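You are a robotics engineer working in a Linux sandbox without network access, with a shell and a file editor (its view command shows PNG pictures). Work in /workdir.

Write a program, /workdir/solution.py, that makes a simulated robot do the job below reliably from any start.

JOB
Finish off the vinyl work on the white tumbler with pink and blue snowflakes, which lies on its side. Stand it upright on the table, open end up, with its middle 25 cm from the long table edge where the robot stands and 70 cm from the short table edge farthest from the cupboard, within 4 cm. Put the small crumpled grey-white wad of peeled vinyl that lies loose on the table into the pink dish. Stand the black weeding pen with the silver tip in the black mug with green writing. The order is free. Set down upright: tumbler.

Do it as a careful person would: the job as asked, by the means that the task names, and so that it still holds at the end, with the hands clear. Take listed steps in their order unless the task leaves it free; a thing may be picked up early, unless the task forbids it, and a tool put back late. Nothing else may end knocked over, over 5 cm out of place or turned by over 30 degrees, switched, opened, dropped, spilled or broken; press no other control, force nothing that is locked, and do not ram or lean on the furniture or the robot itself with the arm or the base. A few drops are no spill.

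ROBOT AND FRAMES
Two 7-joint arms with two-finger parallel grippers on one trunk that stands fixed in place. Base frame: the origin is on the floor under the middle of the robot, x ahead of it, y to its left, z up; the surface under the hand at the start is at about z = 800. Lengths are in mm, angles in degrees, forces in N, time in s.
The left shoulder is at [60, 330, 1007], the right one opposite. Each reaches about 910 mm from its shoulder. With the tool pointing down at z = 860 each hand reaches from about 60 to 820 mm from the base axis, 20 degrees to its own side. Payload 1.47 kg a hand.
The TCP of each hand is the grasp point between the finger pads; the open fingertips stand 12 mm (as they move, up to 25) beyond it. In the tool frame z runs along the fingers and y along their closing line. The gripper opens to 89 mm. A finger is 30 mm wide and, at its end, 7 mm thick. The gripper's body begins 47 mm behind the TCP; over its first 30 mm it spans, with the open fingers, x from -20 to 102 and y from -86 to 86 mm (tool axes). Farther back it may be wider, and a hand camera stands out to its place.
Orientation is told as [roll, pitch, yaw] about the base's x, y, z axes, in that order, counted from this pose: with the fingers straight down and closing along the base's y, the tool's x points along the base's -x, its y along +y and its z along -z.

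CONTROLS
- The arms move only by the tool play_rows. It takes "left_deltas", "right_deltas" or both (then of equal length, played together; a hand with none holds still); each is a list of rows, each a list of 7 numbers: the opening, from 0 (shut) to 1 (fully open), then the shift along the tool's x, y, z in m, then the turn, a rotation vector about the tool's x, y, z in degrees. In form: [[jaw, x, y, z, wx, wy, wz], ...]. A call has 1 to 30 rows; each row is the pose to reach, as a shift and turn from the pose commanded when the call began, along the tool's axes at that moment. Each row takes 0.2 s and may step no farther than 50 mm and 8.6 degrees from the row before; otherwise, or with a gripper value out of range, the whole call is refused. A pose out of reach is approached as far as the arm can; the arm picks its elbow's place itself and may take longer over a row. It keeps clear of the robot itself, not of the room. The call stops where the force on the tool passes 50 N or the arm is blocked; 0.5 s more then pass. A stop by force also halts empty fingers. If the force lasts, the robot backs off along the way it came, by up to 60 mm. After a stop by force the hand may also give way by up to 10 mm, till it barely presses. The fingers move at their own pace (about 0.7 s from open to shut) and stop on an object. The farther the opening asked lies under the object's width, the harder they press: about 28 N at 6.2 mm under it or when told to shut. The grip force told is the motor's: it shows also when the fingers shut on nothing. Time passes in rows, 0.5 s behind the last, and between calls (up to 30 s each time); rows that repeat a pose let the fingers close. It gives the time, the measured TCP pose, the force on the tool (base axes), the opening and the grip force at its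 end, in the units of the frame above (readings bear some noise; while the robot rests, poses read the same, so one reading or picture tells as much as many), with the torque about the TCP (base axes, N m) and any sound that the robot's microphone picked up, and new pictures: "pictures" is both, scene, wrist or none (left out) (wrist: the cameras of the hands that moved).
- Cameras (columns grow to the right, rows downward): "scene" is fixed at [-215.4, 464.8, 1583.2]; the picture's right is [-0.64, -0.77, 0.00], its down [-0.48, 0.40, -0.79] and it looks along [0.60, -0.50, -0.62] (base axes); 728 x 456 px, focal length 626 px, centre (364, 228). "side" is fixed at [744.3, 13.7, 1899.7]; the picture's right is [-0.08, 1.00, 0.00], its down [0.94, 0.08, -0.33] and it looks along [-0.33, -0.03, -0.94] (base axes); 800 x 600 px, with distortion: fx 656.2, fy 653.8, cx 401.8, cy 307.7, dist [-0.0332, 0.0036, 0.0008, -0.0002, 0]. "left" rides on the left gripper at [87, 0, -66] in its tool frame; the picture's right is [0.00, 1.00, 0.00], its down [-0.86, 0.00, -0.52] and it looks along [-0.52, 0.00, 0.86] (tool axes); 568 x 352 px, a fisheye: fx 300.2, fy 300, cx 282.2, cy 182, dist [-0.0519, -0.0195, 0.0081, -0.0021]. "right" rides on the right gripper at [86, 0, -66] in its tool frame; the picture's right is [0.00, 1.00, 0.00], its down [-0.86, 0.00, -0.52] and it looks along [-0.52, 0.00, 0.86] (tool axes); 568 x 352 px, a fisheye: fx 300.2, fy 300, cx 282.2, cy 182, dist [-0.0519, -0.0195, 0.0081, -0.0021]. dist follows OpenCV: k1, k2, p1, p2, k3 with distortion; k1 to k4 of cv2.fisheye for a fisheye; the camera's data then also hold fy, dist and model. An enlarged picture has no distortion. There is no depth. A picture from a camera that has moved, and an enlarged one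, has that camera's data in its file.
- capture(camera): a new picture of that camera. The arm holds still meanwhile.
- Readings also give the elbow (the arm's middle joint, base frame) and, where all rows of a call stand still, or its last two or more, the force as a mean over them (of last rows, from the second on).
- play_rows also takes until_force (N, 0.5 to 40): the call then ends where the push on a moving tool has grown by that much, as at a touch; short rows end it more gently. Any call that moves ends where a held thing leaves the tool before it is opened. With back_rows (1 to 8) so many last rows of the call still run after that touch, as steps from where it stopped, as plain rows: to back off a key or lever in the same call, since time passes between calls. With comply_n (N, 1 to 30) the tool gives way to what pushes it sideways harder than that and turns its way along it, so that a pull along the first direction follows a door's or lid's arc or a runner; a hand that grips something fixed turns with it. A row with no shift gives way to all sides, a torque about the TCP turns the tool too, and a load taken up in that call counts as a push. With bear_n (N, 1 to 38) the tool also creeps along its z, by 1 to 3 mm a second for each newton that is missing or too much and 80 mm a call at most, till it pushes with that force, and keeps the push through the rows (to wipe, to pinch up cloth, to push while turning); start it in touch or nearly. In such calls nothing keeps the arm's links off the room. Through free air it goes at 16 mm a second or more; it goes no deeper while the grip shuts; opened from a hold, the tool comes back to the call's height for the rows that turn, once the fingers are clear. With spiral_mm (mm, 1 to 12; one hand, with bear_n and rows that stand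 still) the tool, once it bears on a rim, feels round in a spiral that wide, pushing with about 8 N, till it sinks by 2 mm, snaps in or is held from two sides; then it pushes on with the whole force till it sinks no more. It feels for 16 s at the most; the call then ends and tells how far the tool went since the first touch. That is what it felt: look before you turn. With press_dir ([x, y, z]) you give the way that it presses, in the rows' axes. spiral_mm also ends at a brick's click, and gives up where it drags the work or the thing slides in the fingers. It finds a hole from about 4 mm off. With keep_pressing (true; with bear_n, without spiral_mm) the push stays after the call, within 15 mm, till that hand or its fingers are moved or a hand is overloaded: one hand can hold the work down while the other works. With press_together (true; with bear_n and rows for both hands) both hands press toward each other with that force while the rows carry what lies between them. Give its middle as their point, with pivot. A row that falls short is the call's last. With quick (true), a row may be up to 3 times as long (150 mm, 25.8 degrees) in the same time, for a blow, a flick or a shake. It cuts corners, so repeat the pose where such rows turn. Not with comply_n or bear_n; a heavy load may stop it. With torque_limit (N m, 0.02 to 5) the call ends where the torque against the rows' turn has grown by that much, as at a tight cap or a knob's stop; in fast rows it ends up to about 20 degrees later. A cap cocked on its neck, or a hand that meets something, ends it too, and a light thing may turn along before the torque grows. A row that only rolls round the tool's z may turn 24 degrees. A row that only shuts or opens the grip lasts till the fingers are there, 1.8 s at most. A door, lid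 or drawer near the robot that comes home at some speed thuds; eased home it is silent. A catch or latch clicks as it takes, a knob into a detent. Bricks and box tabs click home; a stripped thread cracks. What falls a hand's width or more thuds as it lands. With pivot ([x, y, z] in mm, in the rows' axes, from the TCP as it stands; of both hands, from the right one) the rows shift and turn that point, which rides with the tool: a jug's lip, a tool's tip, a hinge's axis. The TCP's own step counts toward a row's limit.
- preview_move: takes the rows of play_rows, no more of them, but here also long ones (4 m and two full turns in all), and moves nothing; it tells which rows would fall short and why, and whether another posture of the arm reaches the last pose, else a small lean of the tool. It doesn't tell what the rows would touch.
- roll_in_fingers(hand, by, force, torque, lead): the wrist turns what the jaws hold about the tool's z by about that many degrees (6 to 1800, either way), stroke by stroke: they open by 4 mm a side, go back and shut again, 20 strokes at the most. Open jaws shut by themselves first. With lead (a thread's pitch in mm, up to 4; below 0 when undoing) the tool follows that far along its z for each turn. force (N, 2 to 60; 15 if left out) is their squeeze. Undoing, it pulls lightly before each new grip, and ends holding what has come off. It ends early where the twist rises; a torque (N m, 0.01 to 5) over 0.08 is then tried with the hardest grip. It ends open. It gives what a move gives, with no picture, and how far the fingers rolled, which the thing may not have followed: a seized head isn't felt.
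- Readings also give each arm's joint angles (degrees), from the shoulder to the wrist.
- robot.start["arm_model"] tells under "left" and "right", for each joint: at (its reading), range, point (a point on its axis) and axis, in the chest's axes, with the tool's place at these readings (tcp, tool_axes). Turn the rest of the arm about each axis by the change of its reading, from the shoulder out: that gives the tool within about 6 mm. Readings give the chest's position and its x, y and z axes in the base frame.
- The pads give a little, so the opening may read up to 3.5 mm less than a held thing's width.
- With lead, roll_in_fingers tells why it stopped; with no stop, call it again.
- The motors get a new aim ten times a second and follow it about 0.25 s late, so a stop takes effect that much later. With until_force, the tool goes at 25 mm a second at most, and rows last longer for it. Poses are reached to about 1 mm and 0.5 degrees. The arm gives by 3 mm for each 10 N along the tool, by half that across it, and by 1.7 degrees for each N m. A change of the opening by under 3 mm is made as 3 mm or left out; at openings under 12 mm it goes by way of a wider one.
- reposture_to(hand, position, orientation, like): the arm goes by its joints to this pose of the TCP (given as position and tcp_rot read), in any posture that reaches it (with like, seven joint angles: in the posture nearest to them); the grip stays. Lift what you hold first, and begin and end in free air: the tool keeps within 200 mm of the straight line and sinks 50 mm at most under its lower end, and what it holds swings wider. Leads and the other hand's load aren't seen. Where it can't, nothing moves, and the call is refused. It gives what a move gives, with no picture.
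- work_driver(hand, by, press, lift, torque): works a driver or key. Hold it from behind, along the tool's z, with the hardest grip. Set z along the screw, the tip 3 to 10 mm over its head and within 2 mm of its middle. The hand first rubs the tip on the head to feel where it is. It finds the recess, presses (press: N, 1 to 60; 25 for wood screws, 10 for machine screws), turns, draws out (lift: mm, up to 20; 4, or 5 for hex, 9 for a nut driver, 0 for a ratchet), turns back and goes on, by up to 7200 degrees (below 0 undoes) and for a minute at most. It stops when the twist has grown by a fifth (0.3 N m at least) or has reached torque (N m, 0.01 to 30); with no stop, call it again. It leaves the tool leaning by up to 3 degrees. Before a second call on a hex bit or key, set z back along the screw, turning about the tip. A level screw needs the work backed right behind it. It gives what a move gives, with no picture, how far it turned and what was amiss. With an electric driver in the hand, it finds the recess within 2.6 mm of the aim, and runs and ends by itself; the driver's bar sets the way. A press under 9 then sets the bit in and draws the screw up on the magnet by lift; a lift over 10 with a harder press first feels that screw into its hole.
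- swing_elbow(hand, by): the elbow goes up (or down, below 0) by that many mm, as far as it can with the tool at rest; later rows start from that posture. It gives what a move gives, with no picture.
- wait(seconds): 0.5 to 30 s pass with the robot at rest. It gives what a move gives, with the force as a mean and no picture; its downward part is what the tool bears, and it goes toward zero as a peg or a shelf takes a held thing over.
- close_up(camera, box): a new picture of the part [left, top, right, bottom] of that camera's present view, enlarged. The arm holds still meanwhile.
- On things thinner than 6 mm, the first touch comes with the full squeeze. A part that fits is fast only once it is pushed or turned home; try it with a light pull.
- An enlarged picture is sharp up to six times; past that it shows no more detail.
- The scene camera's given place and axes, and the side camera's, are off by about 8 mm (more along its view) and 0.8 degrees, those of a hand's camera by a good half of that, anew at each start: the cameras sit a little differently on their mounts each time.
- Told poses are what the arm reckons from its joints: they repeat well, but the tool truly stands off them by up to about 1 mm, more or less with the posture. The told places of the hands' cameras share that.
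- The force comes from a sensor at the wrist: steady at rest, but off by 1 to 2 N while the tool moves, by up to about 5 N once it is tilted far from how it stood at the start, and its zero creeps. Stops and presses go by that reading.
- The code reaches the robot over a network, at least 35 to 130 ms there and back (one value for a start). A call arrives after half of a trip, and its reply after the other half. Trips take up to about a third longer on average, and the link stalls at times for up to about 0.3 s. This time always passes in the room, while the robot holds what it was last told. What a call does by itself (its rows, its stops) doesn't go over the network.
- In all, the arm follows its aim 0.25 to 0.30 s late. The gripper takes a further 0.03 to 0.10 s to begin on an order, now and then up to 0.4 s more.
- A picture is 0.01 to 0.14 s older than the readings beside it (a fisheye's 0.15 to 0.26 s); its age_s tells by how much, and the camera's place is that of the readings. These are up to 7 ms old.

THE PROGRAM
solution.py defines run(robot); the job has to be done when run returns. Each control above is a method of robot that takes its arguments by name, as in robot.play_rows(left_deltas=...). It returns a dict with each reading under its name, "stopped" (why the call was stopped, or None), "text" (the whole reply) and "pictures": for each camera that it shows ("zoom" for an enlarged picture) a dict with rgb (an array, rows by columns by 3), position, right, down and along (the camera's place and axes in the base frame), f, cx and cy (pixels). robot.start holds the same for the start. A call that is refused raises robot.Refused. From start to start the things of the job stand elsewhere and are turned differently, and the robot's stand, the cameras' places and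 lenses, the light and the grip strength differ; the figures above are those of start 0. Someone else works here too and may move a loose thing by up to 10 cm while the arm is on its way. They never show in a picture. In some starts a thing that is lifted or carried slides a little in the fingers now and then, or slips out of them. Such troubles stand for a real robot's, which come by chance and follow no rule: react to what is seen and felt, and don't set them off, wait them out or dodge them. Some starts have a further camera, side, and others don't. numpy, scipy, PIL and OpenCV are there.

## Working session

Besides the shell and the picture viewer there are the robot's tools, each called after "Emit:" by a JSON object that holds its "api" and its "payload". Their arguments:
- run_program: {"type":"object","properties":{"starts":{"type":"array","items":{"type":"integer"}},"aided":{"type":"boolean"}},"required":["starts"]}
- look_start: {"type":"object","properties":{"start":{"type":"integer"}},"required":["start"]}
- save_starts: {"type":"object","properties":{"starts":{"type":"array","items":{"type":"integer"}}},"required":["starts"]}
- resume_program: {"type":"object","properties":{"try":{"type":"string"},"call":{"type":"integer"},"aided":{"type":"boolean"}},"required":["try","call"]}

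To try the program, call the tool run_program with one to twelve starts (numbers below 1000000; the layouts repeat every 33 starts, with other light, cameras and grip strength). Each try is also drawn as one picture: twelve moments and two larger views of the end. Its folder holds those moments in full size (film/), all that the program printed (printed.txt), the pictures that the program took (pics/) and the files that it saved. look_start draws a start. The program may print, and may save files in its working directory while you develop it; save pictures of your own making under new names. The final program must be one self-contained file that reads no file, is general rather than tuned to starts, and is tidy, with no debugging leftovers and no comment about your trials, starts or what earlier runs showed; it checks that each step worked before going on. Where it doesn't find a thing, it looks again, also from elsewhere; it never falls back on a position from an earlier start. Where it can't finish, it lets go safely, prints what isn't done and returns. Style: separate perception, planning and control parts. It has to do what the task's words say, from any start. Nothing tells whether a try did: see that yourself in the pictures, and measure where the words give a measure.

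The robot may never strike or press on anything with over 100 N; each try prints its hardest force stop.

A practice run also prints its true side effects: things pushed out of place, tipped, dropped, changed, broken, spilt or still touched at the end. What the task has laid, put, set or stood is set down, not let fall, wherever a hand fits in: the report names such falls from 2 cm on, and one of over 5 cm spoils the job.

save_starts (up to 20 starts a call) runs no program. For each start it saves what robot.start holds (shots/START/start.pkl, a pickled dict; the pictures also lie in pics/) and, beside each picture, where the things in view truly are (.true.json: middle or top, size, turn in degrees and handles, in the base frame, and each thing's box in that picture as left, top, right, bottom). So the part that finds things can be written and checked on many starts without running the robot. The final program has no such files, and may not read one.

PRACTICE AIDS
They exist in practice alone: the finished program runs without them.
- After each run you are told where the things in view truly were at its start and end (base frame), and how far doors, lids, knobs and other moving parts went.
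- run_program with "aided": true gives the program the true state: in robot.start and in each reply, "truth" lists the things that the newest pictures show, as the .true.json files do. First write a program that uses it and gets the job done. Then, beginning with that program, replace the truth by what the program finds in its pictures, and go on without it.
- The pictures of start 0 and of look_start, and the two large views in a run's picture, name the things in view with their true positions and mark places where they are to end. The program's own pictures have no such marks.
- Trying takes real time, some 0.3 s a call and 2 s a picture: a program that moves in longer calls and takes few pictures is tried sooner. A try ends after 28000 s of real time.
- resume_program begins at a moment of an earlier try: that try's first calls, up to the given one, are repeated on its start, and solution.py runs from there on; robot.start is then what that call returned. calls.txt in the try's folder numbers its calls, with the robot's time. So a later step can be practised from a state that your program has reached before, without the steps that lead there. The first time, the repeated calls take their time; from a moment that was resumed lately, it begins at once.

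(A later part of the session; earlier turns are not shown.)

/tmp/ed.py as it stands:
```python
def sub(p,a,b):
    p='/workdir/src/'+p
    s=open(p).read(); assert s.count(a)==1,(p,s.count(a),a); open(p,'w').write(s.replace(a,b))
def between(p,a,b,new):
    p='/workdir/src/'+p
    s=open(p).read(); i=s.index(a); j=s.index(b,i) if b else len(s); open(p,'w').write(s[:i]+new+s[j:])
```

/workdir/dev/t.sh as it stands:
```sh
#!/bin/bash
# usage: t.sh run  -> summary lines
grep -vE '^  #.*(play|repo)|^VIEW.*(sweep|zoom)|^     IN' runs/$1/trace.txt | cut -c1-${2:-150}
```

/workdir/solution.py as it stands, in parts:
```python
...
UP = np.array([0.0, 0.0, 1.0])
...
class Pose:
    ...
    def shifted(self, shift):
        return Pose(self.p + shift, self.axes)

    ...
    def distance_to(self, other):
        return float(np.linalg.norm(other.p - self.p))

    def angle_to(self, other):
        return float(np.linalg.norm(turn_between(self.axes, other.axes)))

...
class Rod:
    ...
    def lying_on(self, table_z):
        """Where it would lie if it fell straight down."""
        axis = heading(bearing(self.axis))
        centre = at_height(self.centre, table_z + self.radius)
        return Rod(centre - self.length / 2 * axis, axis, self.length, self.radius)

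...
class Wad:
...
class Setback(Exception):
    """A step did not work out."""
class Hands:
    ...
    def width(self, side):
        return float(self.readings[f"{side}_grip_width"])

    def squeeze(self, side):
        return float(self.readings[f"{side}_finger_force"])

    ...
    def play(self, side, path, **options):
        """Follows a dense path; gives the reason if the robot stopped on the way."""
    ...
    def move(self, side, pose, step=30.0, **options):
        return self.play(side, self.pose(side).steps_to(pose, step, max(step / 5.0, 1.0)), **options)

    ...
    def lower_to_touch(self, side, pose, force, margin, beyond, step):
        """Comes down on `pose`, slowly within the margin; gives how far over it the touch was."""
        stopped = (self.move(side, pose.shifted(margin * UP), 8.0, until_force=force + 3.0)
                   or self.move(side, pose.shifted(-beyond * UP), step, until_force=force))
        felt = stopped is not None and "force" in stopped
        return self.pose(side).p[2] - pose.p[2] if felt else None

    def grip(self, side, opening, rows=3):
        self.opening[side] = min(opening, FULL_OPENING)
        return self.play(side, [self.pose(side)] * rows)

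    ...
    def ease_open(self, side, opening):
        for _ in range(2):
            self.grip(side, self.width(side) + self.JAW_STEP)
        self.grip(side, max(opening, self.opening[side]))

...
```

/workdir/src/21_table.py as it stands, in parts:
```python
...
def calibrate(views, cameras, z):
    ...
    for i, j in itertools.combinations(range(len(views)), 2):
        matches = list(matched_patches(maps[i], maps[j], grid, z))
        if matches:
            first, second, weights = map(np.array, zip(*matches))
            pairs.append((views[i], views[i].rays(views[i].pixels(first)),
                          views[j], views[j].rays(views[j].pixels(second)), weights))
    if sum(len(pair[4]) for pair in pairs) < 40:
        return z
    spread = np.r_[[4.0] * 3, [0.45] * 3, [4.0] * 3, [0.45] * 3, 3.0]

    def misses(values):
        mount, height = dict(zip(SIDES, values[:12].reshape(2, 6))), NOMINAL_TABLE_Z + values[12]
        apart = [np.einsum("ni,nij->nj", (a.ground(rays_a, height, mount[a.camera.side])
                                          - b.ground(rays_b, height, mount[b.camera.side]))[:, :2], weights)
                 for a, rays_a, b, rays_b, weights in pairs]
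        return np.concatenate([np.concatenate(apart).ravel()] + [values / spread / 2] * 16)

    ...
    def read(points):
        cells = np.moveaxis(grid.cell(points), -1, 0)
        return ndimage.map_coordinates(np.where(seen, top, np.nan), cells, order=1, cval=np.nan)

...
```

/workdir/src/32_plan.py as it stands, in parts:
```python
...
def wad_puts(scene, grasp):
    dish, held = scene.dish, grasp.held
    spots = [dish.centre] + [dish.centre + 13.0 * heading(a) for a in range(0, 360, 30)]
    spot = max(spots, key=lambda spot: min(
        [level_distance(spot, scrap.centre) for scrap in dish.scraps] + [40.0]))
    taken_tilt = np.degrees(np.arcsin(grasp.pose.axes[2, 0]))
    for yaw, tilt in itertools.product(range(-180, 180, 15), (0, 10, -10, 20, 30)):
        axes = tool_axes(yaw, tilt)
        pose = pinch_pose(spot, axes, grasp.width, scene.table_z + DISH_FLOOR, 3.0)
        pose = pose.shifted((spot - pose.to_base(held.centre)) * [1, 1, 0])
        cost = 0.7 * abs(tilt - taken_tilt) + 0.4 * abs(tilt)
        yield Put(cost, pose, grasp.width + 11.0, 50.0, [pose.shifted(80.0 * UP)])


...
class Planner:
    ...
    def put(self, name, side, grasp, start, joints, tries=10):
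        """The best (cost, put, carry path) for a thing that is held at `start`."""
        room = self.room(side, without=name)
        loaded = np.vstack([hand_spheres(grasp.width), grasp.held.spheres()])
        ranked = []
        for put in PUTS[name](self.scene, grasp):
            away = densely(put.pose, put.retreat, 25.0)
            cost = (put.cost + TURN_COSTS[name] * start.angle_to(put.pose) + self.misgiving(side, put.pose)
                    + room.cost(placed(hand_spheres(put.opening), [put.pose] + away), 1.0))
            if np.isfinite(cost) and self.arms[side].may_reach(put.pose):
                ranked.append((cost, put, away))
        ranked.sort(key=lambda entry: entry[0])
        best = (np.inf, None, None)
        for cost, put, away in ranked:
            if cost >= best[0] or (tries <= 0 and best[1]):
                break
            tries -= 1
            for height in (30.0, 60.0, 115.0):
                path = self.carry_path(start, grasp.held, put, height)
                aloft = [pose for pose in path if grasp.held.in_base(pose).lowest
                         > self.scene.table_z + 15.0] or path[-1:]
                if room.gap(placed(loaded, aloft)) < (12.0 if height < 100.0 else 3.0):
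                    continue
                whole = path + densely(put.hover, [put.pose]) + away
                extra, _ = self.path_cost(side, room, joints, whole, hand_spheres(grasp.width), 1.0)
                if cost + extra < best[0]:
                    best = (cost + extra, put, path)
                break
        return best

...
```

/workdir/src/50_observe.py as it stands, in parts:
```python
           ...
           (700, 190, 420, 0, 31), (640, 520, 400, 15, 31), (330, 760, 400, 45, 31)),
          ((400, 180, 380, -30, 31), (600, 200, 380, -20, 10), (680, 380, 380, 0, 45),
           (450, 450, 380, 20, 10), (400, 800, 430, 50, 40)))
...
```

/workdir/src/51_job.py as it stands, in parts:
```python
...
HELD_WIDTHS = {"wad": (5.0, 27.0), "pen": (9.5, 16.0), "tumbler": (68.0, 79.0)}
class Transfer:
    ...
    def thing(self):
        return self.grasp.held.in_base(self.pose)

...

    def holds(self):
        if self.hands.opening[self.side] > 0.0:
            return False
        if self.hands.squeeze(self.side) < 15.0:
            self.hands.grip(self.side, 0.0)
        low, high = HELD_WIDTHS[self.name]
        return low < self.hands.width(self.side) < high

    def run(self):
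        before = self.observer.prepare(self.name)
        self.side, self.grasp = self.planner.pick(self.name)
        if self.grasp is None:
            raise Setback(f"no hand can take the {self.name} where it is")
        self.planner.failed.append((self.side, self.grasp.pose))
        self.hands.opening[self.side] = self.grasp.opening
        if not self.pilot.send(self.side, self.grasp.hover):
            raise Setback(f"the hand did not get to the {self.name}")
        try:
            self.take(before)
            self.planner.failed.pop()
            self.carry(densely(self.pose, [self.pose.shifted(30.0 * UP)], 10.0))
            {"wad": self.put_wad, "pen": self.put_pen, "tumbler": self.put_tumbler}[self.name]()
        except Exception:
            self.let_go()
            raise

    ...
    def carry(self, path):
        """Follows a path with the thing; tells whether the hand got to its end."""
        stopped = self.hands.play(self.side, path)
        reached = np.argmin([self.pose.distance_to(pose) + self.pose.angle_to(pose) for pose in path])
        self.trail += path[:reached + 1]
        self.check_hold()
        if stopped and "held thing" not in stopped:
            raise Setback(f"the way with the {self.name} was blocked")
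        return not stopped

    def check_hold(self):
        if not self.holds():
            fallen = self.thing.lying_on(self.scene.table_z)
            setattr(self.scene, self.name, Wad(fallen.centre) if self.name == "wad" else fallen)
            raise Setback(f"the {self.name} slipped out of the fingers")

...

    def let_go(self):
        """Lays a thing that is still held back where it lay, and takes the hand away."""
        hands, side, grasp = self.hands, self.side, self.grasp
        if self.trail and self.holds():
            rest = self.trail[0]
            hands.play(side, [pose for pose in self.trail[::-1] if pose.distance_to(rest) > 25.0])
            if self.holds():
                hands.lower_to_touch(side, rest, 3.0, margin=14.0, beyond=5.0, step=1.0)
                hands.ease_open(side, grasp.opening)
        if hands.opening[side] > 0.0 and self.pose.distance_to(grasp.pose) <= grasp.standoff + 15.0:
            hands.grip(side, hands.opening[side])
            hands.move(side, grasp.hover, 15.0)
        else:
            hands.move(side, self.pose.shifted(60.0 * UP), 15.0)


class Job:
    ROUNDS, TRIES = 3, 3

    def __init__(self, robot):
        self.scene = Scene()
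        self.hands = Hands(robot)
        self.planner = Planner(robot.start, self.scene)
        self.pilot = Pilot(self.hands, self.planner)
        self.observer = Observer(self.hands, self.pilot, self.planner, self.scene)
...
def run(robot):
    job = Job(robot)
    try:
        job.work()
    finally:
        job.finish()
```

```bash
cd /workdir && cat > /tmp/e.py <<'EOF'
exec(open('/workdir/dev/ed.py').read())
between('51_job.py','    def holds(self):','    def run(self):','''    def pinches(self):
        """Whether anything at all is between the shut fingers."""
        if self.hands.opening[self.side] > 0.0:
            return False
        if self.hands.squeeze(self.side) < 15.0:
            self.hands.grip(self.side, 0.0)
        return self.hands.width(self.side) > 2.0

    def holds(self):
        low, high = HELD_WIDTHS[self.name]
        return self.pinches() and low < self.hands.width(self.side) < high

    def passed(self, path):
        """The part of a path up to where the hand is."""
        pose = self.pose
        return path[:1 + np.argmin([pose.distance_to(each) + pose.angle_to(each) for each in path])]

''')
between('51_job.py','        reached = np.argmin(','        self.check_hold()\n        if stopped','        self.trail += self.passed(path)\n')
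between('51_job.py','            fallen = self.thing.lying_on','            raise Setback(f"the {self.name} slipped','')
between('51_job.py','    def let_go(self):','class Job:','''    def lay_back(self):
        """Feels its way back with the thing to where it lay."""
        rest = self.trail[0]
        for rise in (0.0, 40.0):
            way = [pose.shifted(rise * UP) for pose in self.passed(self.trail)[::-1]
                   if pose.distance_to(rest) > 45.0]
            stopped = self.hands.play(self.side, way, until_force=12.0)
            if not self.pinches():
                return
            if not stopped:
                break
        self.hands.lower_to_touch(self.side, rest, 3.0, margin=14.0, beyond=5.0, step=1.0)
        self.hands.ease_open(self.side, self.grasp.opening)

    def let_go(self):
        """Frees the fingers without dropping anything, and takes the hand away."""
        hands, side, grasp = self.hands, self.side, self.grasp
        if self.trail:
            if self.pinches():
                self.lay_back()
            lying = self.thing.lying_on(self.scene.table_z)
            setattr(self.scene, self.name, Wad(lying.centre) if self.name == "wad" else lying)
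        if hands.opening[side] > 0.0 and self.pose.distance_to(grasp.pose) <= grasp.standoff + 15.0:
            hands.grip(side, hands.opening[side])
            hands.move(side, grasp.hover, 15.0)
        else:
            hands.move(side, self.pose.shifted(130.0 * UP), 15.0)


''')
sub('21_table.py','[0.45] * 3, 3.0]','[0.45] * 3, 1.0]')
sub('50_observe.py','(680, 380, 380, 0, 45)','(620, 380, 400, 0, 31)')
sub('32_plan.py','grasp.width + 11.0, 50.0,','grasp.width + 11.0, 38.0,')
sub('32_plan.py','for height in (30.0, 60.0, 115.0):','for height in (30.0, 45.0, 70.0, 115.0):')
EOF
python3 /tmp/e.py && cat src/*.py exp/spy.py > solution.py && python3 -c "import solution" && cat dev/p.py && python3 dev/p.py 0 4 13
```

```text
import sys,time; sys.path.insert(0,'/workdir')
from lib_dev import *
for f in ('00_head','10_things','30_arm','31_room','32_plan'): exec(open(f'/workdir/src/{f}.py').read())
np.set_printoptions(precision=0,suppress=True,linewidth=170)
def scene_of(T):
    g=lambda n:[t for t in T if t['name']==n]
    sc=Scene(); t=g('snowflake tumbler')[0]; a=heading(t['yaw']+90.); c=np.array(t['centre'])
    sc.tumbler=Rod(c-a*102.5,a,205,37)
    sc.long_edge=(np.array([1.,0,0]),c[0]-458); sc.short_edge=(np.array([0,-1.,0]),-(c[1]+837))
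    t=g('weeding pen')[0]; a=heading(t['yaw']+90.); sc.pen=Rod(np.array(t['centre'])-a*64-UP,a,PEN_LENGTH,6)
    w=sorted(g('vinyl wad'),key=lambda t:t['centre'][2]); sc.wad=Wad(np.array(w[0]['centre']))
    sc.dish=Dish(at_height(g('scrap dish')[0]['centre'],800),[Wad(np.array(w[1]['centre']))])
    t=g('steel mug')[0]; sc.mug=Mug(at_height(t['centre'],800)-16*heading(t['yaw']-90.),t['yaw']-90.)
    return sc
if __name__=='__main__':
  for s in map(int,sys.argv[1:]):
    st=load(s); sc=scene_of(truth(s)); P=Planner(st,sc)
    for n in os.environ.get('N','wad pen tumbler').split():
        t=time.time(); side,g=P.pick(n); t=time.time()-t
        if g is None: print(s,n,'NONE',round(t,1)); continue
        q=P.arms[side].posture(g.pose); c,put,path=P.put(n,side,g,g.pose,q)
        qe=P.arms[side].follow(q,path+densely(put.hover,[put.pose]))[-1] if put else None
        print(s,n,side,round(t,1),'g',round(g.cost),g.opening,'x',round(bearing(g.pose.axes[:,0])),round(np.degrees(np.arcsin(g.pose.axes[2,0]))),'put',round(c),put and (round(put.cost),round(bearing(put.pose.axes[:,2])),round(np.degrees(np.arcsin(put.pose.axes[2,2]))),len(path)),qe)
0 wad left 2.1 g 0 38 x -15 0 put 84 (0, 0, -90, 11) [ 29.  -7.   4. 150.   1.  37. -27.]
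0 pen right 1.9 g 4 36 x 0 -6 put 81 (0, -120, -24, 25) [ 30.  -9.   1. 149. -27. 101. 162.]
0 tumbler left 0.6 g 0 88.8 x -22 -5 put 19 (0, -120, -5, 23) [ -33.   38.   12.  102.   39.  114. -150.]
4 wad left 2.2 g 1 38 x -30 0 put 83 (0, 0, -90, 14) [ 44.  25.  12. 108.  -7.  48. -31.]
4 pen left 1.5 g 4 36 x 0 -6 put 101 (12, -45, -16, 18) [  77.   39.  -10.   90. -130.   28.  147.]
4 tumbler left 0.7 g 0 88.8 x -22 -5 put 19 (0, -120, -5, 23) [ -29.   36.   13.  107.   43.  109. -149.]
13 wad left 2.3 g 2 38 x 60 0 put 81 (0, 0, -90, 8) [ 54.  14.  -8. 124.   3.  42. 105.]
13 pen right 2.7 g 4 36 x 0 -6 put 67 (0, -60, -24, 19) [ 45.  -4.  32. 144. -37.  95. 153.]
13 tumbler left 0.8 g 0 88.8 x -22 -5 put 19 (0, -120, -5, 23) [ -33.   38.   12.  102.   39.  114. -150.]
```

Emit:
{"api": "run_program", "payload": {"starts": [0,1,2,3,4,5], "aided": true}}

```text
start 0: the program ran to its end; ended at 356 s after 250 calls; force stops 0; side effects: none; picture: runs/011_start0/film.png
truly, at the start (base frame, mm): snowflake tumbler middle [638.0, 163.0, 837.0], turned -112.0 degrees; craft table top [630.0, 150.0, 800.0], turned -90.0 degrees; vinyl wad middle [478.0, 158.0, 806.0], turned -44.0 degrees; scrap dish middle [357.0, 143.0, 815.0], turned 103.0 degrees; weeding pen middle [248.0, 9.0, 807.0], turned -90.0 degrees; steel mug middle [232.0, -333.0, 844.0], turned -161.0 degrees; vinyl overhang middle [542.0, 201.0, 836.0], its own corners [[538.0, 202.0, 800.0], [538.0, 202.0, 800.0], [546.0, 199.0, 800.0], [546.0, 199.0, 800.0]], 39% lying open; vinyl wad middle [353.0, 157.0, 811.0], turned 103.0 degrees; weeding pen button middle [315.0, 10.0, 806.0], slid to -0.0 (shut 0.0, open 5.0); resin ball middle [502.0, 479.0, 823.0], turned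 -90.0 degrees; tumbler cradle middle [545.0, -270.0, 821.0], turned -90.0 degrees; eye bolt middle [550.0, 484.0, 808.0], turned 100.0 degrees
truly, at the end (base frame, mm): snowflake tumbler middle [427.0, 304.0, 903.0], turned 27.0 degrees; craft table top [630.0, 150.0, 800.0], turned -90.0 degrees; vinyl wad middle [358.0, 125.0, 810.0], turned -77.0 degrees; scrap dish middle [357.0, 143.0, 815.0], turned 103.0 degrees; weeding pen middle [224.0, -371.0, 873.0], turned -177.0 degrees; steel mug middle [232.0, -333.0, 844.0], turned -161.0 degrees; weeding pen button middle [213.0, -391.0, 936.0], slid to -0.0 (shut 0.0, open 5.0); epoxy cup middle [485.0, 650.0, 831.0], turned -90.0 degrees; resin ball middle [502.0, 479.0, 823.0], turned -90.0 degrees; long vinyl strip middle [436.0, 338.0, 876.0], its own corners [[453.0, 331.0, 925.0], [420.0, 340.0, 814.0], [415.0, 339.0, 816.0], [449.0, 335.0, 926.0]], 19% lying open; microfibre cloth middle [543.0, -608.0, 803.0], its own corners [[466.0, -533.0, 803.0], [470.0, -680.0, 805.0], [617.0, -680.0, 804.0], [613.0, -533.0, 803.0]], 100% lying open; short vinyl strip middle [394.0, 313.0, 872.0], its own corners [[393.0, 290.0, 817.0], [403.0, 331.0, 928.0], [407.0, 334.0, 925.0], [392.0, 295.0, 815.0]], 25% lying open; eye bolt middle [550.0, 484.0, 808.0], turned 100.0 degrees; paint brush middle [545.0, -480.0, 804.0], turned -2.0 degrees; vinyl squeegee middle [490.0, -401.0, 805.0], turned -82.0 degrees; epoxy brush middle [465.0, 840.0, 804.0], turned -87.0 degrees
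truly, parts that move: weeding pen button slides from 0 (shut) to 5 (open) mm: -0 at the start, -0 to -0 on the way, -0 at the end; UV lamp key slides from 0 (shut) to 2 (open) mm: -0 at the start, -0 to -0 on the way, -0 at the end; heat gun switch turns from -12 (shut) to 12 (open) degrees: -12 at the start, -12 to -12 on the way, -12 at the end; kitchen scale tare button slides from 0 (shut) to 2 (open) mm: -0 at the start, -0 to -0 on the way, -0 at the end
Setback: the fingers did not close on the wad
Done: put the wad of vinyl into the pink dish
Done: stand the weeding pen in the black mug
Done: stand the tumbler upright at its place

start 1: the program ran to its end; ended at 381 s after 252 calls; force stops 0; side effects: none; picture: runs/011_start1/film.png
truly, at the start (base frame, mm): snowflake tumbler middle [638.0, 63.0, 837.0], turned -112.0 degrees; craft table top [630.0, 50.0, 800.0], turned -90.0 degrees; vinyl wad middle [471.0, 98.0, 806.0], turned 177.0 degrees; scrap dish middle [428.0, -118.0, 815.0], turned 55.0 degrees; weeding pen middle [248.0, -91.0, 807.0], turned -90.0 degrees; steel mug middle [250.0, -459.0, 844.0], turned -43.0 degrees; vinyl wad middle [436.0, -106.0, 811.0], turned 55.0 degrees; vinyl overhang middle [542.0, 101.0, 836.0], its own corners [[537.0, 102.0, 800.0], [538.0, 102.0, 800.0], [546.0, 99.0, 800.0], [546.0, 99.0, 800.0]], 39% lying open
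truly, at the end (base frame, mm): snowflake tumbler middle [429.0, 201.0, 903.0], turned -30.0 degrees; craft table top [630.0, 50.0, 800.0], turned -90.0 degrees; vinyl wad middle [422.0, -130.0, 810.0], turned 109.0 degrees; scrap dish middle [428.0, -118.0, 815.0], turned 55.0 degrees; weeding pen middle [259.0, -443.0, 861.0], turned 51.0 degrees; steel mug middle [250.0, -459.0, 844.0], turned -43.0 degrees; weeding pen button middle [244.0, -399.0, 910.0], slid to -0.0 (shut 0.0, open 5.0); epoxy cup middle [485.0, 550.0, 831.0], turned -90.0 degrees; epoxy brush middle [465.0, 740.0, 804.0], turned -87.0 degrees; vinyl squeegee middle [490.0, -501.0, 805.0], turned -82.0 degrees; paint brush middle [545.0, -580.0, 804.0], turned -2.0 degrees; microfibre cloth middle [543.0, -708.0, 803.0], its own corners [[466.0, -633.0, 803.0], [470.0, -780.0, 805.0], [617.0, -780.0, 804.0], [613.0, -633.0, 803.0]], 100% lying open; heat gun switch middle [639.0, 635.0, 857.0], turned to -12.0 degrees (shut -12.0, open 12.0); resin ball middle [502.0, 379.0, 823.0], turned -90.0 degrees; heat gun middle [613.0, 635.0, 827.0], turned -90.0 degrees; eye bolt middle [550.0, 384.0, 808.0], turned 100.0 degrees
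truly, parts that move: heat gun switch turns from -12 (shut) to 12 (open) degrees: -12 at the start, -12 to -12 on the way, -12 at the end; weeding pen button slides from 0 (shut) to 5 (open) mm: -0 at the start, -0 to -0 on the way, -0 at the end; UV lamp tray slides from 0 (shut) to 85 (open) mm: 0 at the start, 0 to 0 on the way, 0 at the end
Done: put the wad of vinyl into the pink dish
Done: stand the weeding pen in the black mug
Done: stand the tumbler upright at its place

start 2: the program ran to its end; ended at 362 s after 258 calls; force stops 0; side effects: none; picture: runs/011_start2/film.png
truly, at the start (base frame, mm): snowflake tumbler middle [688.0, 163.0, 837.0], turned -112.0 degrees; vinyl wad middle [580.0, 58.0, 806.0], turned -123.0 degrees; scrap dish middle [529.0, -63.0, 815.0], turned 117.0 degrees; weeding pen middle [298.0, 9.0, 807.0], turned -90.0 degrees; steel mug middle [310.0, -161.0, 844.0], turned 38.0 degrees; vinyl wad middle [522.0, -50.0, 811.0], turned 117.0 degrees; tumbler cradle middle [595.0, -270.0, 821.0], turned -90.0 degrees; vinyl overhang middle [592.0, 201.0, 836.0], its own corners [[588.0, 202.0, 800.0], [588.0, 202.0, 800.0], [596.0, 199.0, 800.0], [596.0, 199.0, 800.0]], 39% lying open
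truly, at the end (base frame, mm): snowflake tumbler middle [480.0, 300.0, 903.0], turned -25.0 degrees; craft table top [680.0, 150.0, 800.0], turned -90.0 degrees; vinyl wad middle [533.0, -72.0, 810.0], turned -158.0 degrees; scrap dish middle [529.0, -63.0, 815.0], turned 117.0 degrees; weeding pen middle [318.0, -165.0, 873.0], turned -108.0 degrees; steel mug middle [310.0, -161.0, 844.0], turned 38.0 degrees; epoxy cup middle [535.0, 650.0, 831.0], turned -90.0 degrees; short vinyl strip middle [466.0, 331.0, 873.0], its own corners [[448.0, 317.0, 817.0], [483.0, 337.0, 929.0], [488.0, 336.0, 928.0], [450.0, 321.0, 815.0]], 24% lying open; resin ball middle [552.0, 479.0, 823.0], turned -90.0 degrees; microfibre cloth middle [593.0, -608.0, 803.0], its own corners [[516.0, -533.0, 803.0], [520.0, -680.0, 805.0], [667.0, -680.0, 804.0], [663.0, -533.0, 803.0]], 100% lying open; long vinyl strip middle [513.0, 313.0, 876.0], its own corners [[517.0, 296.0, 925.0], [505.0, 327.0, 814.0], [501.0, 331.0, 816.0], [517.0, 301.0, 927.0]], 20% lying open; eye bolt middle [600.0, 484.0, 808.0], turned 100.0 degrees; paint brush middle [595.0, -480.0, 804.0], turned -2.0 degrees; vinyl squeegee middle [540.0, -401.0, 805.0], turned -82.0 degrees; epoxy brush middle [515.0, 840.0, 804.0], turned -87.0 degrees
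truly, parts that move: weeding pen button slides from 0 (shut) to 5 (open) mm: -0 at the start, -0 to -0 on the way, -0 at the end; UV lamp key slides from 0 (shut) to 2 (open) mm: -0 at the start, -0 to -0 on the way, -0 at the end; heat gun switch turns from -12 (shut) to 12 (open) degrees: -12 at the start, -12 to -12 on the way, -12 at the end; kitchen scale tare button slides from 0 (shut) to 2 (open) mm: -0 at the start, -0 to -0 on the way, -0 at the end; UV lamp tray slides from 0 (shut) to 85 (open) mm: 0 at the start, 0 to 0 on the way, 0 at the end
Setback: the tumbler slipped out of the fingers
Done: put the wad of vinyl into the pink dish
Done: stand the weeding pen in the black mug
Done: stand the tumbler upright at its place

start 3: the program ran to its end; ended at 310 s after 203 calls; force stops 0; side effects: none; picture: runs/011_start3/film.png
truly, at the start (base frame, mm): snowflake tumbler middle [638.0, 163.0, 837.0], turned -112.0 degrees; craft table top [630.0, 150.0, 800.0], turned -90.0 degrees; vinyl wad middle [302.0, -59.0, 806.0], turned -76.0 degrees; scrap dish middle [402.0, 85.0, 815.0], turned 40.0 degrees; weeding pen middle [248.0, 9.0, 807.0], turned -90.0 degrees; steel mug middle [370.0, -220.0, 844.0], turned -149.0 degrees; weeding pen button middle [315.0, 10.0, 806.0], slid to -0.0 (shut 0.0, open 5.0); vinyl wad middle [413.0, 95.0, 811.0], turned 40.0 degrees; vinyl overhang middle [542.0, 201.0, 836.0], its own corners [[538.0, 202.0, 800.0], [538.0, 202.0, 800.0], [546.0, 199.0, 800.0], [546.0, 199.0, 800.0]], 39% lying open; tumbler cradle middle [545.0, -270.0, 821.0], turned -90.0 degrees
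truly, at the end (base frame, mm): snowflake tumbler middle [429.0, 299.0, 903.0], turned 35.0 degrees; craft table top [630.0, 150.0, 800.0], turned -90.0 degrees; vinyl wad middle [387.0, 76.0, 810.0], turned -103.0 degrees; scrap dish middle [402.0, 85.0, 815.0], turned 40.0 degrees; weeding pen middle [378.0, -238.0, 861.0], turned -176.0 degrees; steel mug middle [370.0, -220.0, 844.0], turned -149.0 degrees; epoxy cup middle [485.0, 650.0, 831.0], turned -90.0 degrees; resin ball middle [502.0, 479.0, 823.0], turned -90.0 degrees; weeding pen button middle [368.0, -283.0, 910.0], slid to -0.0 (shut 0.0, open 5.0); microfibre cloth middle [543.0, -608.0, 803.0], its own corners [[466.0, -533.0, 803.0], [470.0, -680.0, 805.0], [617.0, -680.0, 804.0], [613.0, -533.0, 803.0]], 100% lying open; eye bolt middle [550.0, 484.0, 808.0], turned 100.0 degrees; paint brush middle [545.0, -480.0, 804.0], turned -2.0 degrees; vinyl squeegee middle [490.0, -401.0, 805.0], turned -82.0 degrees; epoxy brush middle [465.0, 840.0, 804.0], turned -87.0 degrees; heat gun switch middle [639.0, 735.0, 857.0], turned to -12.0 degrees (shut -12.0, open 12.0); resin ball middle [620.0, 473.0, 826.0], turned -90.0 degrees
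truly, parts that move: weeding pen button slides from 0 (shut) to 5 (open) mm: -0 at the start, -0 to -0 on the way, -0 at the end; UV lamp key slides from 0 (shut) to 2 (open) mm: -0 at the start, -0 to -0 on the way, -0 at the end; heat gun switch turns from -12 (shut) to 12 (open) degrees: -12 at the start, -12 to -12 on the way, -12 at the end; kitchen scale tare button slides from 0 (shut) to 2 (open) mm: -0 at the start, -0 to -0 on the way, -0 at the end
Done: put the wad of vinyl into the pink dish
Done: stand the weeding pen in the black mug
Done: stand the tumbler upright at its place

start 4: the program ran to its end; ended at 541 s after 485 calls; force stops 0; side effects: none; picture: runs/011_start4/film.png
truly, at the start (base frame, mm): snowflake tumbler middle [638.0, 113.0, 837.0], turned -112.0 degrees; craft table top [630.0, 100.0, 800.0], turned -90.0 degrees; vinyl wad middle [402.0, 117.0, 806.0], turned 156.0 degrees; scrap dish middle [379.0, -131.0, 815.0], turned -94.0 degrees; weeding pen middle [248.0, -41.0, 807.0], turned -90.0 degrees; steel mug middle [355.0, -337.0, 844.0], turned -135.0 degrees; vinyl overhang middle [542.0, 151.0, 836.0], its own corners [[537.0, 152.0, 800.0], [538.0, 152.0, 800.0], [546.0, 149.0, 800.0], [546.0, 149.0, 800.0]], 39% lying open; weeding pen button middle [315.0, -40.0, 806.0], slid to -0.0 (shut 0.0, open 5.0); vinyl wad middle [378.0, -146.0, 811.0], turned -94.0 degrees; resin ball middle [502.0, 429.0, 823.0], turned -90.0 degrees
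truly, at the end (base frame, mm): snowflake tumbler middle [429.0, 252.0, 903.0], turned 0.0 degrees; craft table top [630.0, 100.0, 800.0], turned -90.0 degrees; vinyl wad middle [381.0, -116.0, 807.0], turned -21.0 degrees; scrap dish middle [379.0, -131.0, 815.0], turned -94.0 degrees; weeding pen middle [203.0, -346.0, 808.0], turned 135.0 degrees; steel mug middle [355.0, -337.0, 844.0], turned -135.0 degrees; epoxy cup middle [485.0, 600.0, 831.0], turned -90.0 degrees; resin ball middle [502.0, 429.0, 823.0], turned -90.0 degrees; paint brush middle [545.0, -530.0, 804.0], turned -2.0 degrees; microfibre cloth middle [543.0, -658.0, 803.0], its own corners [[466.0, -583.0, 803.0], [470.0, -730.0, 805.0], [617.0, -730.0, 804.0], [613.0, -583.0, 803.0]], 100% lying open; vinyl squeegee middle [490.0, -451.0, 805.0], turned -82.0 degrees; eye bolt middle [550.0, 434.0, 808.0], turned 100.0 degrees; heat gun middle [613.0, 685.0, 827.0], turned -90.0 degrees; weeding pen button middle [156.0, -394.0, 806.0], slid to -0.0 (shut 0.0, open 5.0)
truly, parts that move: weeding pen button slides from 0 (shut) to 5 (open) mm: -0 at the start, -0 to -0 on the way, -0 at the end; UV lamp key slides from 0 (shut) to 2 (open) mm: -0 at the start, -0 to -0 on the way, -0 at the end; heat gun switch turns from -12 (shut) to 12 (open) degrees: -12 at the start, -12 to -12 on the way, -12 at the end; kitchen scale tare button slides from 0 (shut) to 2 (open) mm: -0 at the start, -0 to -0 on the way, -0 at the end; turner arbor turns from 0 (shut) to 360 (open) degrees: 0 at the start, 0 to 0 on the way, 0 at the end; turner switch turns from -12 (shut) to 12 (open) degrees: -12 at the start, -12 to -12 on the way, -12 at the end; UV lamp tray slides from 0 (shut) to 85 (open) mm: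 0 at the start, 0 to 0 on the way, 0 at the end
Setback: the fingers did not close on the wad
Setback: the wad slipped out of the fingers
Setback: the pen did not come down at its place
Setback: no hand can take the pen where it is
Setback: no hand can take the pen where it is
Setback: no hand can take the pen where it is
Setback: no hand can take the pen where it is
Setback: no hand can take the pen where it is
Setback: no hand can take the pen where it is
Setback: no hand can take the pen where it is
Setback: no hand can take the pen where it is
Done: put the wad of vinyl into the pink dish
NOT done: stand the weeding pen in the black mug
Done: stand the tumbler upright at its place

start 5: the program ran to its end; ended at 378 s after 296 calls; force stops 0; side effects: none; picture: runs/011_start5/film.png
truly, at the start (base frame, mm): snowflake tumbler middle [638.0, 113.0, 837.0], turned -112.0 degrees; craft table top [630.0, 100.0, 800.0], turned -90.0 degrees; vinyl wad middle [320.0, 2.0, 806.0], turned -48.0 degrees; scrap dish middle [574.0, -67.0, 815.0], turned -46.0 degrees; weeding pen middle [248.0, -41.0, 807.0], turned -90.0 degrees; steel mug middle [321.0, -244.0, 844.0], turned 69.0 degrees; vinyl overhang middle [542.0, 151.0, 836.0], its own corners [[537.0, 152.0, 800.0], [538.0, 152.0, 800.0], [546.0, 149.0, 800.0], [546.0, 149.0, 800.0]], 39% lying open; tumbler cradle middle [545.0, -320.0, 821.0], turned -90.0 degrees; vinyl wad middle [585.0, -77.0, 811.0], turned -46.0 degrees
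truly, at the end (base frame, mm): snowflake tumbler middle [431.0, 249.0, 903.0], turned -50.0 degrees; craft table top [630.0, 100.0, 800.0], turned -90.0 degrees; vinyl wad middle [320.0, 2.0, 806.0], turned -48.0 degrees; scrap dish middle [574.0, -67.0, 815.0], turned -46.0 degrees; weeding pen middle [312.0, -266.0, 874.0], turned -139.0 degrees; steel mug middle [321.0, -247.0, 844.0], turned 71.0 degrees; epoxy cup middle [485.0, 600.0, 831.0], turned -90.0 degrees; weeding pen button middle [318.0, -287.0, 937.0], slid to -0.0 (shut 0.0, open 5.0); resin ball middle [502.0, 429.0, 823.0], turned -90.0 degrees; paint brush middle [545.0, -530.0, 804.0], turned -2.0 degrees; microfibre cloth middle [543.0, -658.0, 803.0], its own corners [[466.0, -583.0, 803.0], [470.0, -730.0, 805.0], [617.0, -730.0, 804.0], [613.0, -583.0, 803.0]], 100% lying open; vinyl squeegee middle [490.0, -451.0, 805.0], turned -82.0 degrees; epoxy brush middle [465.0, 790.0, 804.0], turned -87.0 degrees; heat gun switch middle [639.0, 685.0, 857.0], turned to -12.0 degrees (shut -12.0, open 12.0); eye bolt middle [550.0, 434.0, 808.0], turned 100.0 degrees; heat gun middle [613.0, 685.0, 827.0], turned -90.0 degrees
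truly, parts that move: UV lamp key slides from 0 (shut) to 2 (open) mm: -0 at the start, -0 to -0 on the way, -0 at the end; heat gun switch turns from -12 (shut) to 12 (open) degrees: -12 at the start, -12 to -12 on the way, -12 at the end; weeding pen button slides from 0 (shut) to 5 (open) mm: -0 at the start, -0 to -0 on the way, -0 at the end; kitchen scale tare button slides from 0 (shut) to 2 (open) mm: -0 at the start, -0 to -0 on the way, -0 at the end; turner arbor turns from 0 (shut) to 360 (open) degrees: 0 at the start, 0 to 0 on the way, 0 at the end; turner switch turns from -12 (shut) to 12 (open) degrees: -12 at the start, -12 to -12 on the way, -12 at the end
Setback: no camera can be brought over the place
Setback: no camera can be brought over the place
Setback: no camera can be brought over the place
Setback: the tumbler slipped out of the fingers
Setback: no camera can be brought over the place
Setback: no camera can be brought over the place
Setback: no camera can be brought over the place
Setback: no camera can be brought over the place
Setback: no camera can be brought over the place
Setback: no camera can be brought over the place
NOT done: put the wad of vinyl into the pink dish
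Done: stand the weeding pen in the black mug
Done: stand the tumbler upright at its place
```

```bash
cd /workdir && dev/t.sh 011_start4 170 | grep -v ^VIEW | awk '/===== pen/{c++} c<3' | head -70; grep -n -A32 'carry_to_place' runs/011_start4/trace.txt | awk '/pen/||p{p=1;print}' | head -60 | cut -c1-200
```

```text
calibrate -> 801 (3024 0.444) 4.4s
calibrate -> 801 (3077 0.417) 9.7s
find_edges -> (([ 1. -0.  0.] 180) ([-0. -1. -0.] -951)) (0.909 0.571 0.0784) 8.9s
find_lying_tumbler -> Rod[634.4 115.6 837.9] b158 z0.00 (0.855 0.613 [634.  120.  860.1] 160 ..) 19.8s
find_dish -> [ 380.  -130.   800.9] (0.86 0.08) 2.3s
find_mug -> Mug[ 367.  -348.   800.9] h120.0 ((0.66 0.39) (0.39 0.04) (0.38 0.06)) 7.7s
find_pen -> Rod[252.  -39.  806.9] b0 z0.00 (0.918 0.861 0.919 1.36) 14.0s
find_wad -> [884.  694.  806.9] 0.0922 3.1s
===== wad
find_dish -> [ 378.2 -132.7  800.9] (0.96) 
dish_contents -> (([ 378.7 -146.2  810.9]) ()) ((0.96 0.01) ()) 
find_wad -> None 0.00174 
find_wad -> None 0.0166 
find_wad -> None 0.0028 
find_wad -> None 0.0233 
find_wad -> None 0.00253 
find_wad -> None 0.0221 
find_wad -> [888.  696.  806.9] 0.118 1.3s
find_wad -> None 0.0019 
find_wad -> None 0.0178 
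find_wad -> None 0.00197 
find_wad -> None 0.0174 
find_wad -> None 0.00154 
find_wad -> None 0.0229 
find_wad -> [402.  120.  806.9] 0.0767 1.2s
find_wad -> [401.5 117.9 806.9] 0.114 
pick wad -> (left Grasp P[401.5 117.9 827.7] x-0 z0 t0 o38)  3.4s
find_wad -> [402.5 118.9 806.9] 0.098 
confirm wad -> [1. 1. 0.]  
lower_to_touch left P[402.5 118.9 827.7] x-0 z0 t0 -> -2.88  5.3s
SETBACK Setback('the fingers did not close on the wad')
===== wad
find_dish -> [ 379.1 -128.2  800.9] (0.71) 
dish_contents -> (([ 378.6 -142.7  810.9]) ([ 388.1 -114.7  810.9])) ((0.87 0.01) (0.7 0)) 
find_wad -> None 0.0033 
find_wad -> [317.   87.4 806.9] 0.0626 
find_wad -> [315.4  84.3 806.9] 0.11 
pick wad -> (left Grasp P[315.4  84.3 827.7] x15 z0 t0 o38)  2.4s
find_wad -> [315.4  86.3 806.9] 0.1 
confirm wad -> [0. 2. 0.]  
lower_to_touch left P[315.4  86.3 827.7] x15 z0 t0 -> -3.08  4.3s
SETBACK Setback('the wad slipped out of the fingers')
find_dish -> [ 378.2 -128.2  800.9] (0.9) 
dish_contents -> (([ 378.7 -142.7  810.9]) ()) ((0.87 0.02) ()) 
is_in_place wad -> False  7.4s
===== wad
find_dish -> [ 378.2 -128.2  800.9] (0.8) 
dish_contents -> (([ 378.7 -142.7  810.9]) ()) ((0.86 0.02) ()) 
find_wad -> [315.4  92.3 806.9] 0.0951 
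pick wad -> (right Grasp P[315.4  92.3 827.7] x-30 z0 t0 o38)  3.0s
find_wad -> [314.4  89.8 806.9] 0.0893 
confirm wad -> [-1.  -2.5  0. ]  
lower_to_touch right P[314.4  89.8 827.7] x-30 z0 t0 -> -3.48  4.8s
carry_to_place -> Put P[ 378.2 -115.2  833.2] x-90 z0 t0 o27.0  5.7s
find_dish -> [ 378.2 -131.2  800.9] (0.95 0.01) 
lower_to_touch right P[ 378.2 -115.2  833.2] x-90 z0 t0 -> None  5.3s
find_dish -> [ 379.1 -131.8  800.9] (0.9) 
dish_contents -> (([ 379.1 -145.8  810.9]) ([ 394.6 -153.8  810.9] [ 379.6 -159.8  810.9] [ 383.1 -117.3  810.9])) ((0.93 0.02) (0.9 0.69)) 
is_in_place wad -> True  7.4s
===== pen
find_mug -> Mug[ 366.5 -350.5  800.9] h120.0 ((0.69 0.71) (0.42 0.24)) 
find_pen -> Rod[251.  -41.  806.9] b-1 z0.00 (0.855 0.787 1.02 1.37) 1.0s
pick pen -> (left Grasp P[292.  -41.7 828.8] x-1 z179 t6 o36)  2.3s
find_pen -> Rod[253.  -39.  806.9] b0 z0.00 (0.918 0.895 1.1 1.34) 1.2s
confirm pen -> [0. 2. 0.]  1.2s
lower_to_touch left P[292.  -39.7 828.8] x-1 z179 t6 -> -2.49  6.5s
pen_end_error -> 1.5  
mug_is_unmoved -> False  
find_mug -> Mug[ 269.5 -281.5  800.9] hNone ((0.71 0.26) (0.39 0.56) (0.34 0.23)) 
  # 284 preview left hand would fall short: row 16, 17, 18, 19, 20, 21, 22, 23, 24, 25 (row 16: the arm would meet the other arm; short by 8.0 mm and 5.0 degrees; no clea
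235-VIEW 57 right put_wad bler[638,113,837]-112/90 wad[378,-116,849]-25/154 dish[379,-131,815]-94/0 pen[248,-41,807]-90/90 mug[355,-337,844]-135/0 wad[378,-146,811]-94/0
236-find_dish -> [ 378.2 -131.2  800.9] (0.95 0.01) 
237-  # 235 281.1 play r 3 [378.3, -114.6, 846.2] F [0.4, -0.4, 1.0] w 17.7 27.8 
238-     IN wad [ 0.5  0.3 22.2] tilt 154 z 814.0
239-  # 236 284.5 play r 14 [378.4, -115.3, 834.1] F [0.5, -0.5, 1.1] w 17.7 27.5 
240-     IN wad [ 0.7  0.2 22.1] tilt 154 z 802.0
241-lower_to_touch right P[ 378.2 -115.2  833.2] x-90 z0 t0 -> None  5.3s
242-  # 237 285.9 play r 3 [378.4, -115.2, 834.1] F [0.5, -0.5, 1.0] w 20.9 0.0 
243-  # 238 287.0 play r 3 [378.4, -115.2, 834.1] F [0.5, -0.5, 1.2] w 24.1 0.2 
244-  # 239 288.2 play r 3 [378.4, -115.2, 834.1] F [0.5, -0.4, 1.0] w 26.7 0.1 
245-  # 240 290.7 play r 6 [378.0, -115.4, 912.8] F [0.6, -0.5, 1.1] w 26.7 0.0 
246-  # 242 292.8 play r 5 [377.0, -116.3, 1109.3] F [0.3, -0.4, 1.1] w 26.7 0.0 
247-  # 243 296.1 repo r 0 [391.3, -119.6, 1110.5] F [0.2, -0.3, 0.9] w 26.7 0.0 
248-  # 245 297.5 play r 4 [391.5, -119.5, 1003.0] F [0.2, -0.3, 1.1] w 26.7 0.0 
249-  # 246 299.2 play r 3 [391.4, -119.9, 1002.6] F [0.2, -0.3, 1.1] w 88.4 0.0 
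250-VIEW 58 right check/wad/is_in_place/look_into_dish/dish/examine bler[638,113,837]-112/90 wad[381,-116,807]-21/154 dish[379,-131,815]-94/0 pen[248,-41,807]-90/90 mug[355,-337,844]-135/0 wad[378,-14
251-VIEW 59 right check/wad/is_in_place/look_into_dish/dish/examine/zoom
252-find_dish -> [ 379.1 -131.8  800.9] (0.9) 
253-dish_contents -> (([ 379.1 -145.8  810.9]) ([ 394.6 -153.8  810.9] [ 379.6 -159.8  810.9] [ 383.1 -117.3  810.9])) ((0.93 0.02) (0.9 0.69)) 
254-is_in_place wad -> True  7.4s
255-===== pen
256-  # 250 301.2 play r 5 [429.6, -302.1, 1053.7] F [0.6, -0.7, 1.2] w 88.4 0.0 
257-VIEW 60 right pen/prepare/mug/examine bler[638,113,837]-112/90 wad[381,-116,807]-21/154 dish[379,-131,815]-94/0 pen[248,-41,807]-90/90 mug[355,-337,844]-135/0 wad[378,-146,811]-94/0
258-VIEW 61 right pen/prepare/mug/examine/zoom
259-find_mug -> Mug[ 366.5 -350.5  800.9] h120.0 ((0.69 0.71) (0.42 0.24)) 
260-  # 254 304.8 play r 9 [257.1, -30.8, 989.6] F [0.3, -0.4, 1.2] w 88.7 0.0 
261-VIEW 62 right prepare/pen/examine bler[638,113,837]-112/90 wad[381,-116,807]-21/154 dish[379,-131,815]-94/0 pen[248,-41,807]-90/90 mug[355,-337,844]-135/0 wad[378,-146,811]-94/0
262-VIEW 63 right prepare/pen/examine/zoom
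263-find_pen -> Rod[251.  -41.  806.9] b-1 z0.00 (0.855 0.787 1.02 1.37) 1.0s
264-pick pen -> (left Grasp P[292.  -41.7 828.8] x-1 z179 t6 o36)  2.3s
265-  # 258 310.6 play r 4 [257.1, -31.3, 1110.4] F [0.3, -0.3, 1.1] w 88.7 0.1 
266-  # 259 313.8 repo r 0 [340.6, -599.4, 1140.1] F [0.3, -0.5, 1.0] w 88.7 0.1 
--
298:carry_to_place -> Put P[ 259.  -292.   924.6] x-135 z-135 t74 o32.0  11.1s
299-  # 287 357.9 play l 13 [257.5, -292.0, 937.9] F [-0.7, 0.7, -3.5] w 12.8 27.8 
300-     IN pen [-41.8   1.   24.7] tilt 170 z 826.0
301-  # 288 362.6 play l 21 [258.9, -292.4, 918.1] F [-0.7, 0.7, -3.2] w 12.8 27.9 
302-     IN pen [-41.9   0.8  24.4] tilt 170 z 806.0
303-lower_to_touch left P[ 259.  -292.   924.6] x-135 z-135 t74 -> None  12.3s
304-  # 289 364.7 play l 30 [259.0, -291.9, 960.6] F [-0.8, 0.8, -2.9] w 0.0 22.2 stopped in row 2 (left hand): the held thing left the tool; the commanded pose is now the  heard: thud
305-     IN pen [-123.1    1.1  115.6] tilt 93 z 798.0
306-  # 290 367.1 play l 9 [258.8, -292.1, 1091.0] F [-0.9, 0.7, -3.2] w 0.0 22.4 
307-     IN pen [-249.6    0.5  154.3] tilt 90 z 798.0
308-SETBACK Setback('the pen did not come down at its place')
309-  # 292 372.6 play l 23 [329.5, 484.6, 1221.9] F [-0.5, -0.4, -0.8] w 0.0 22.4 
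310-     IN pen [-493.5  679.3  415. ] tilt 90 z 798.0
311-  # 293 374.4 play l 6 [341.2, 599.1, 1139.9] F [-0.6, -0.3, -0.1] w 0.0 22.7 
312-     IN pen [-716.8  697.2  150.4] tilt 90 z 798.0
313-  # 295 376.3 play r 6 [339.2, -600.8, 1140.8] F [0.4, -0.8, 1.0] w 88.7 0.1 
314-  # 296 378.1 repo r 0 [332.5, -266.6, 1108.0] F [0.8, -1.0, 1.1] w 88.4 0.0 
315-  # 298 379.8 play r 5 [320.7, -269.9, 1055.9] F [0.7, -0.8, 1.0] w 88.7 0.1 
316-VIEW 67 right check/pen/is_in_place bler[638,113,837]-112/90 wad[381,-116,807]-21/154 dish[379,-131,815]-94/0 pen[203,-346,808]135/90 mug[355,-337,844]-135/0 wad[378,-146,811]-94/0
317-VIEW 68 right check/pen/is_in_place/zoom
318-mug_is_unmoved -> False  
319-  # 302 380.9 play r 1 [345.4, -263.8, 1053.6] F [0.9, -0.9, 1.1] w 88.4 0.1 
320-VIEW 69 right check/pen/is_in_place/mug/examine bler[638,113,837]-112/90 wad[381,-116,807]-21/154 dish[379,-131,815]-94/0 pen[203,-346,808]135/90 mug[355,-337,844]-135/0 wad[378,-146,811]-94/0
321-VIEW 70 right check/pen/is_in_place/mug/examine/zoom
322-find_mug -> Mug[ 367.  -349.   800.9] h120.0 ((0.81 0.77) (0.31 0.55)) 
323-  # 306 383.6 play r 9 [385.6, -273.5, 1053.7] F [1.1, -1.1, 1.0] w 88.4 0.0 
324-VIEW 71 right check/pen/is_in_place/mug/examine bler[638,113,837]-112/90 wad[381,-116,807]-21/154 dish[379,-131,815]-94/0 pen[203,-346,808]135/90 mug[355,-337,844]-135/0 wad[378,-146,811]-94/0
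```

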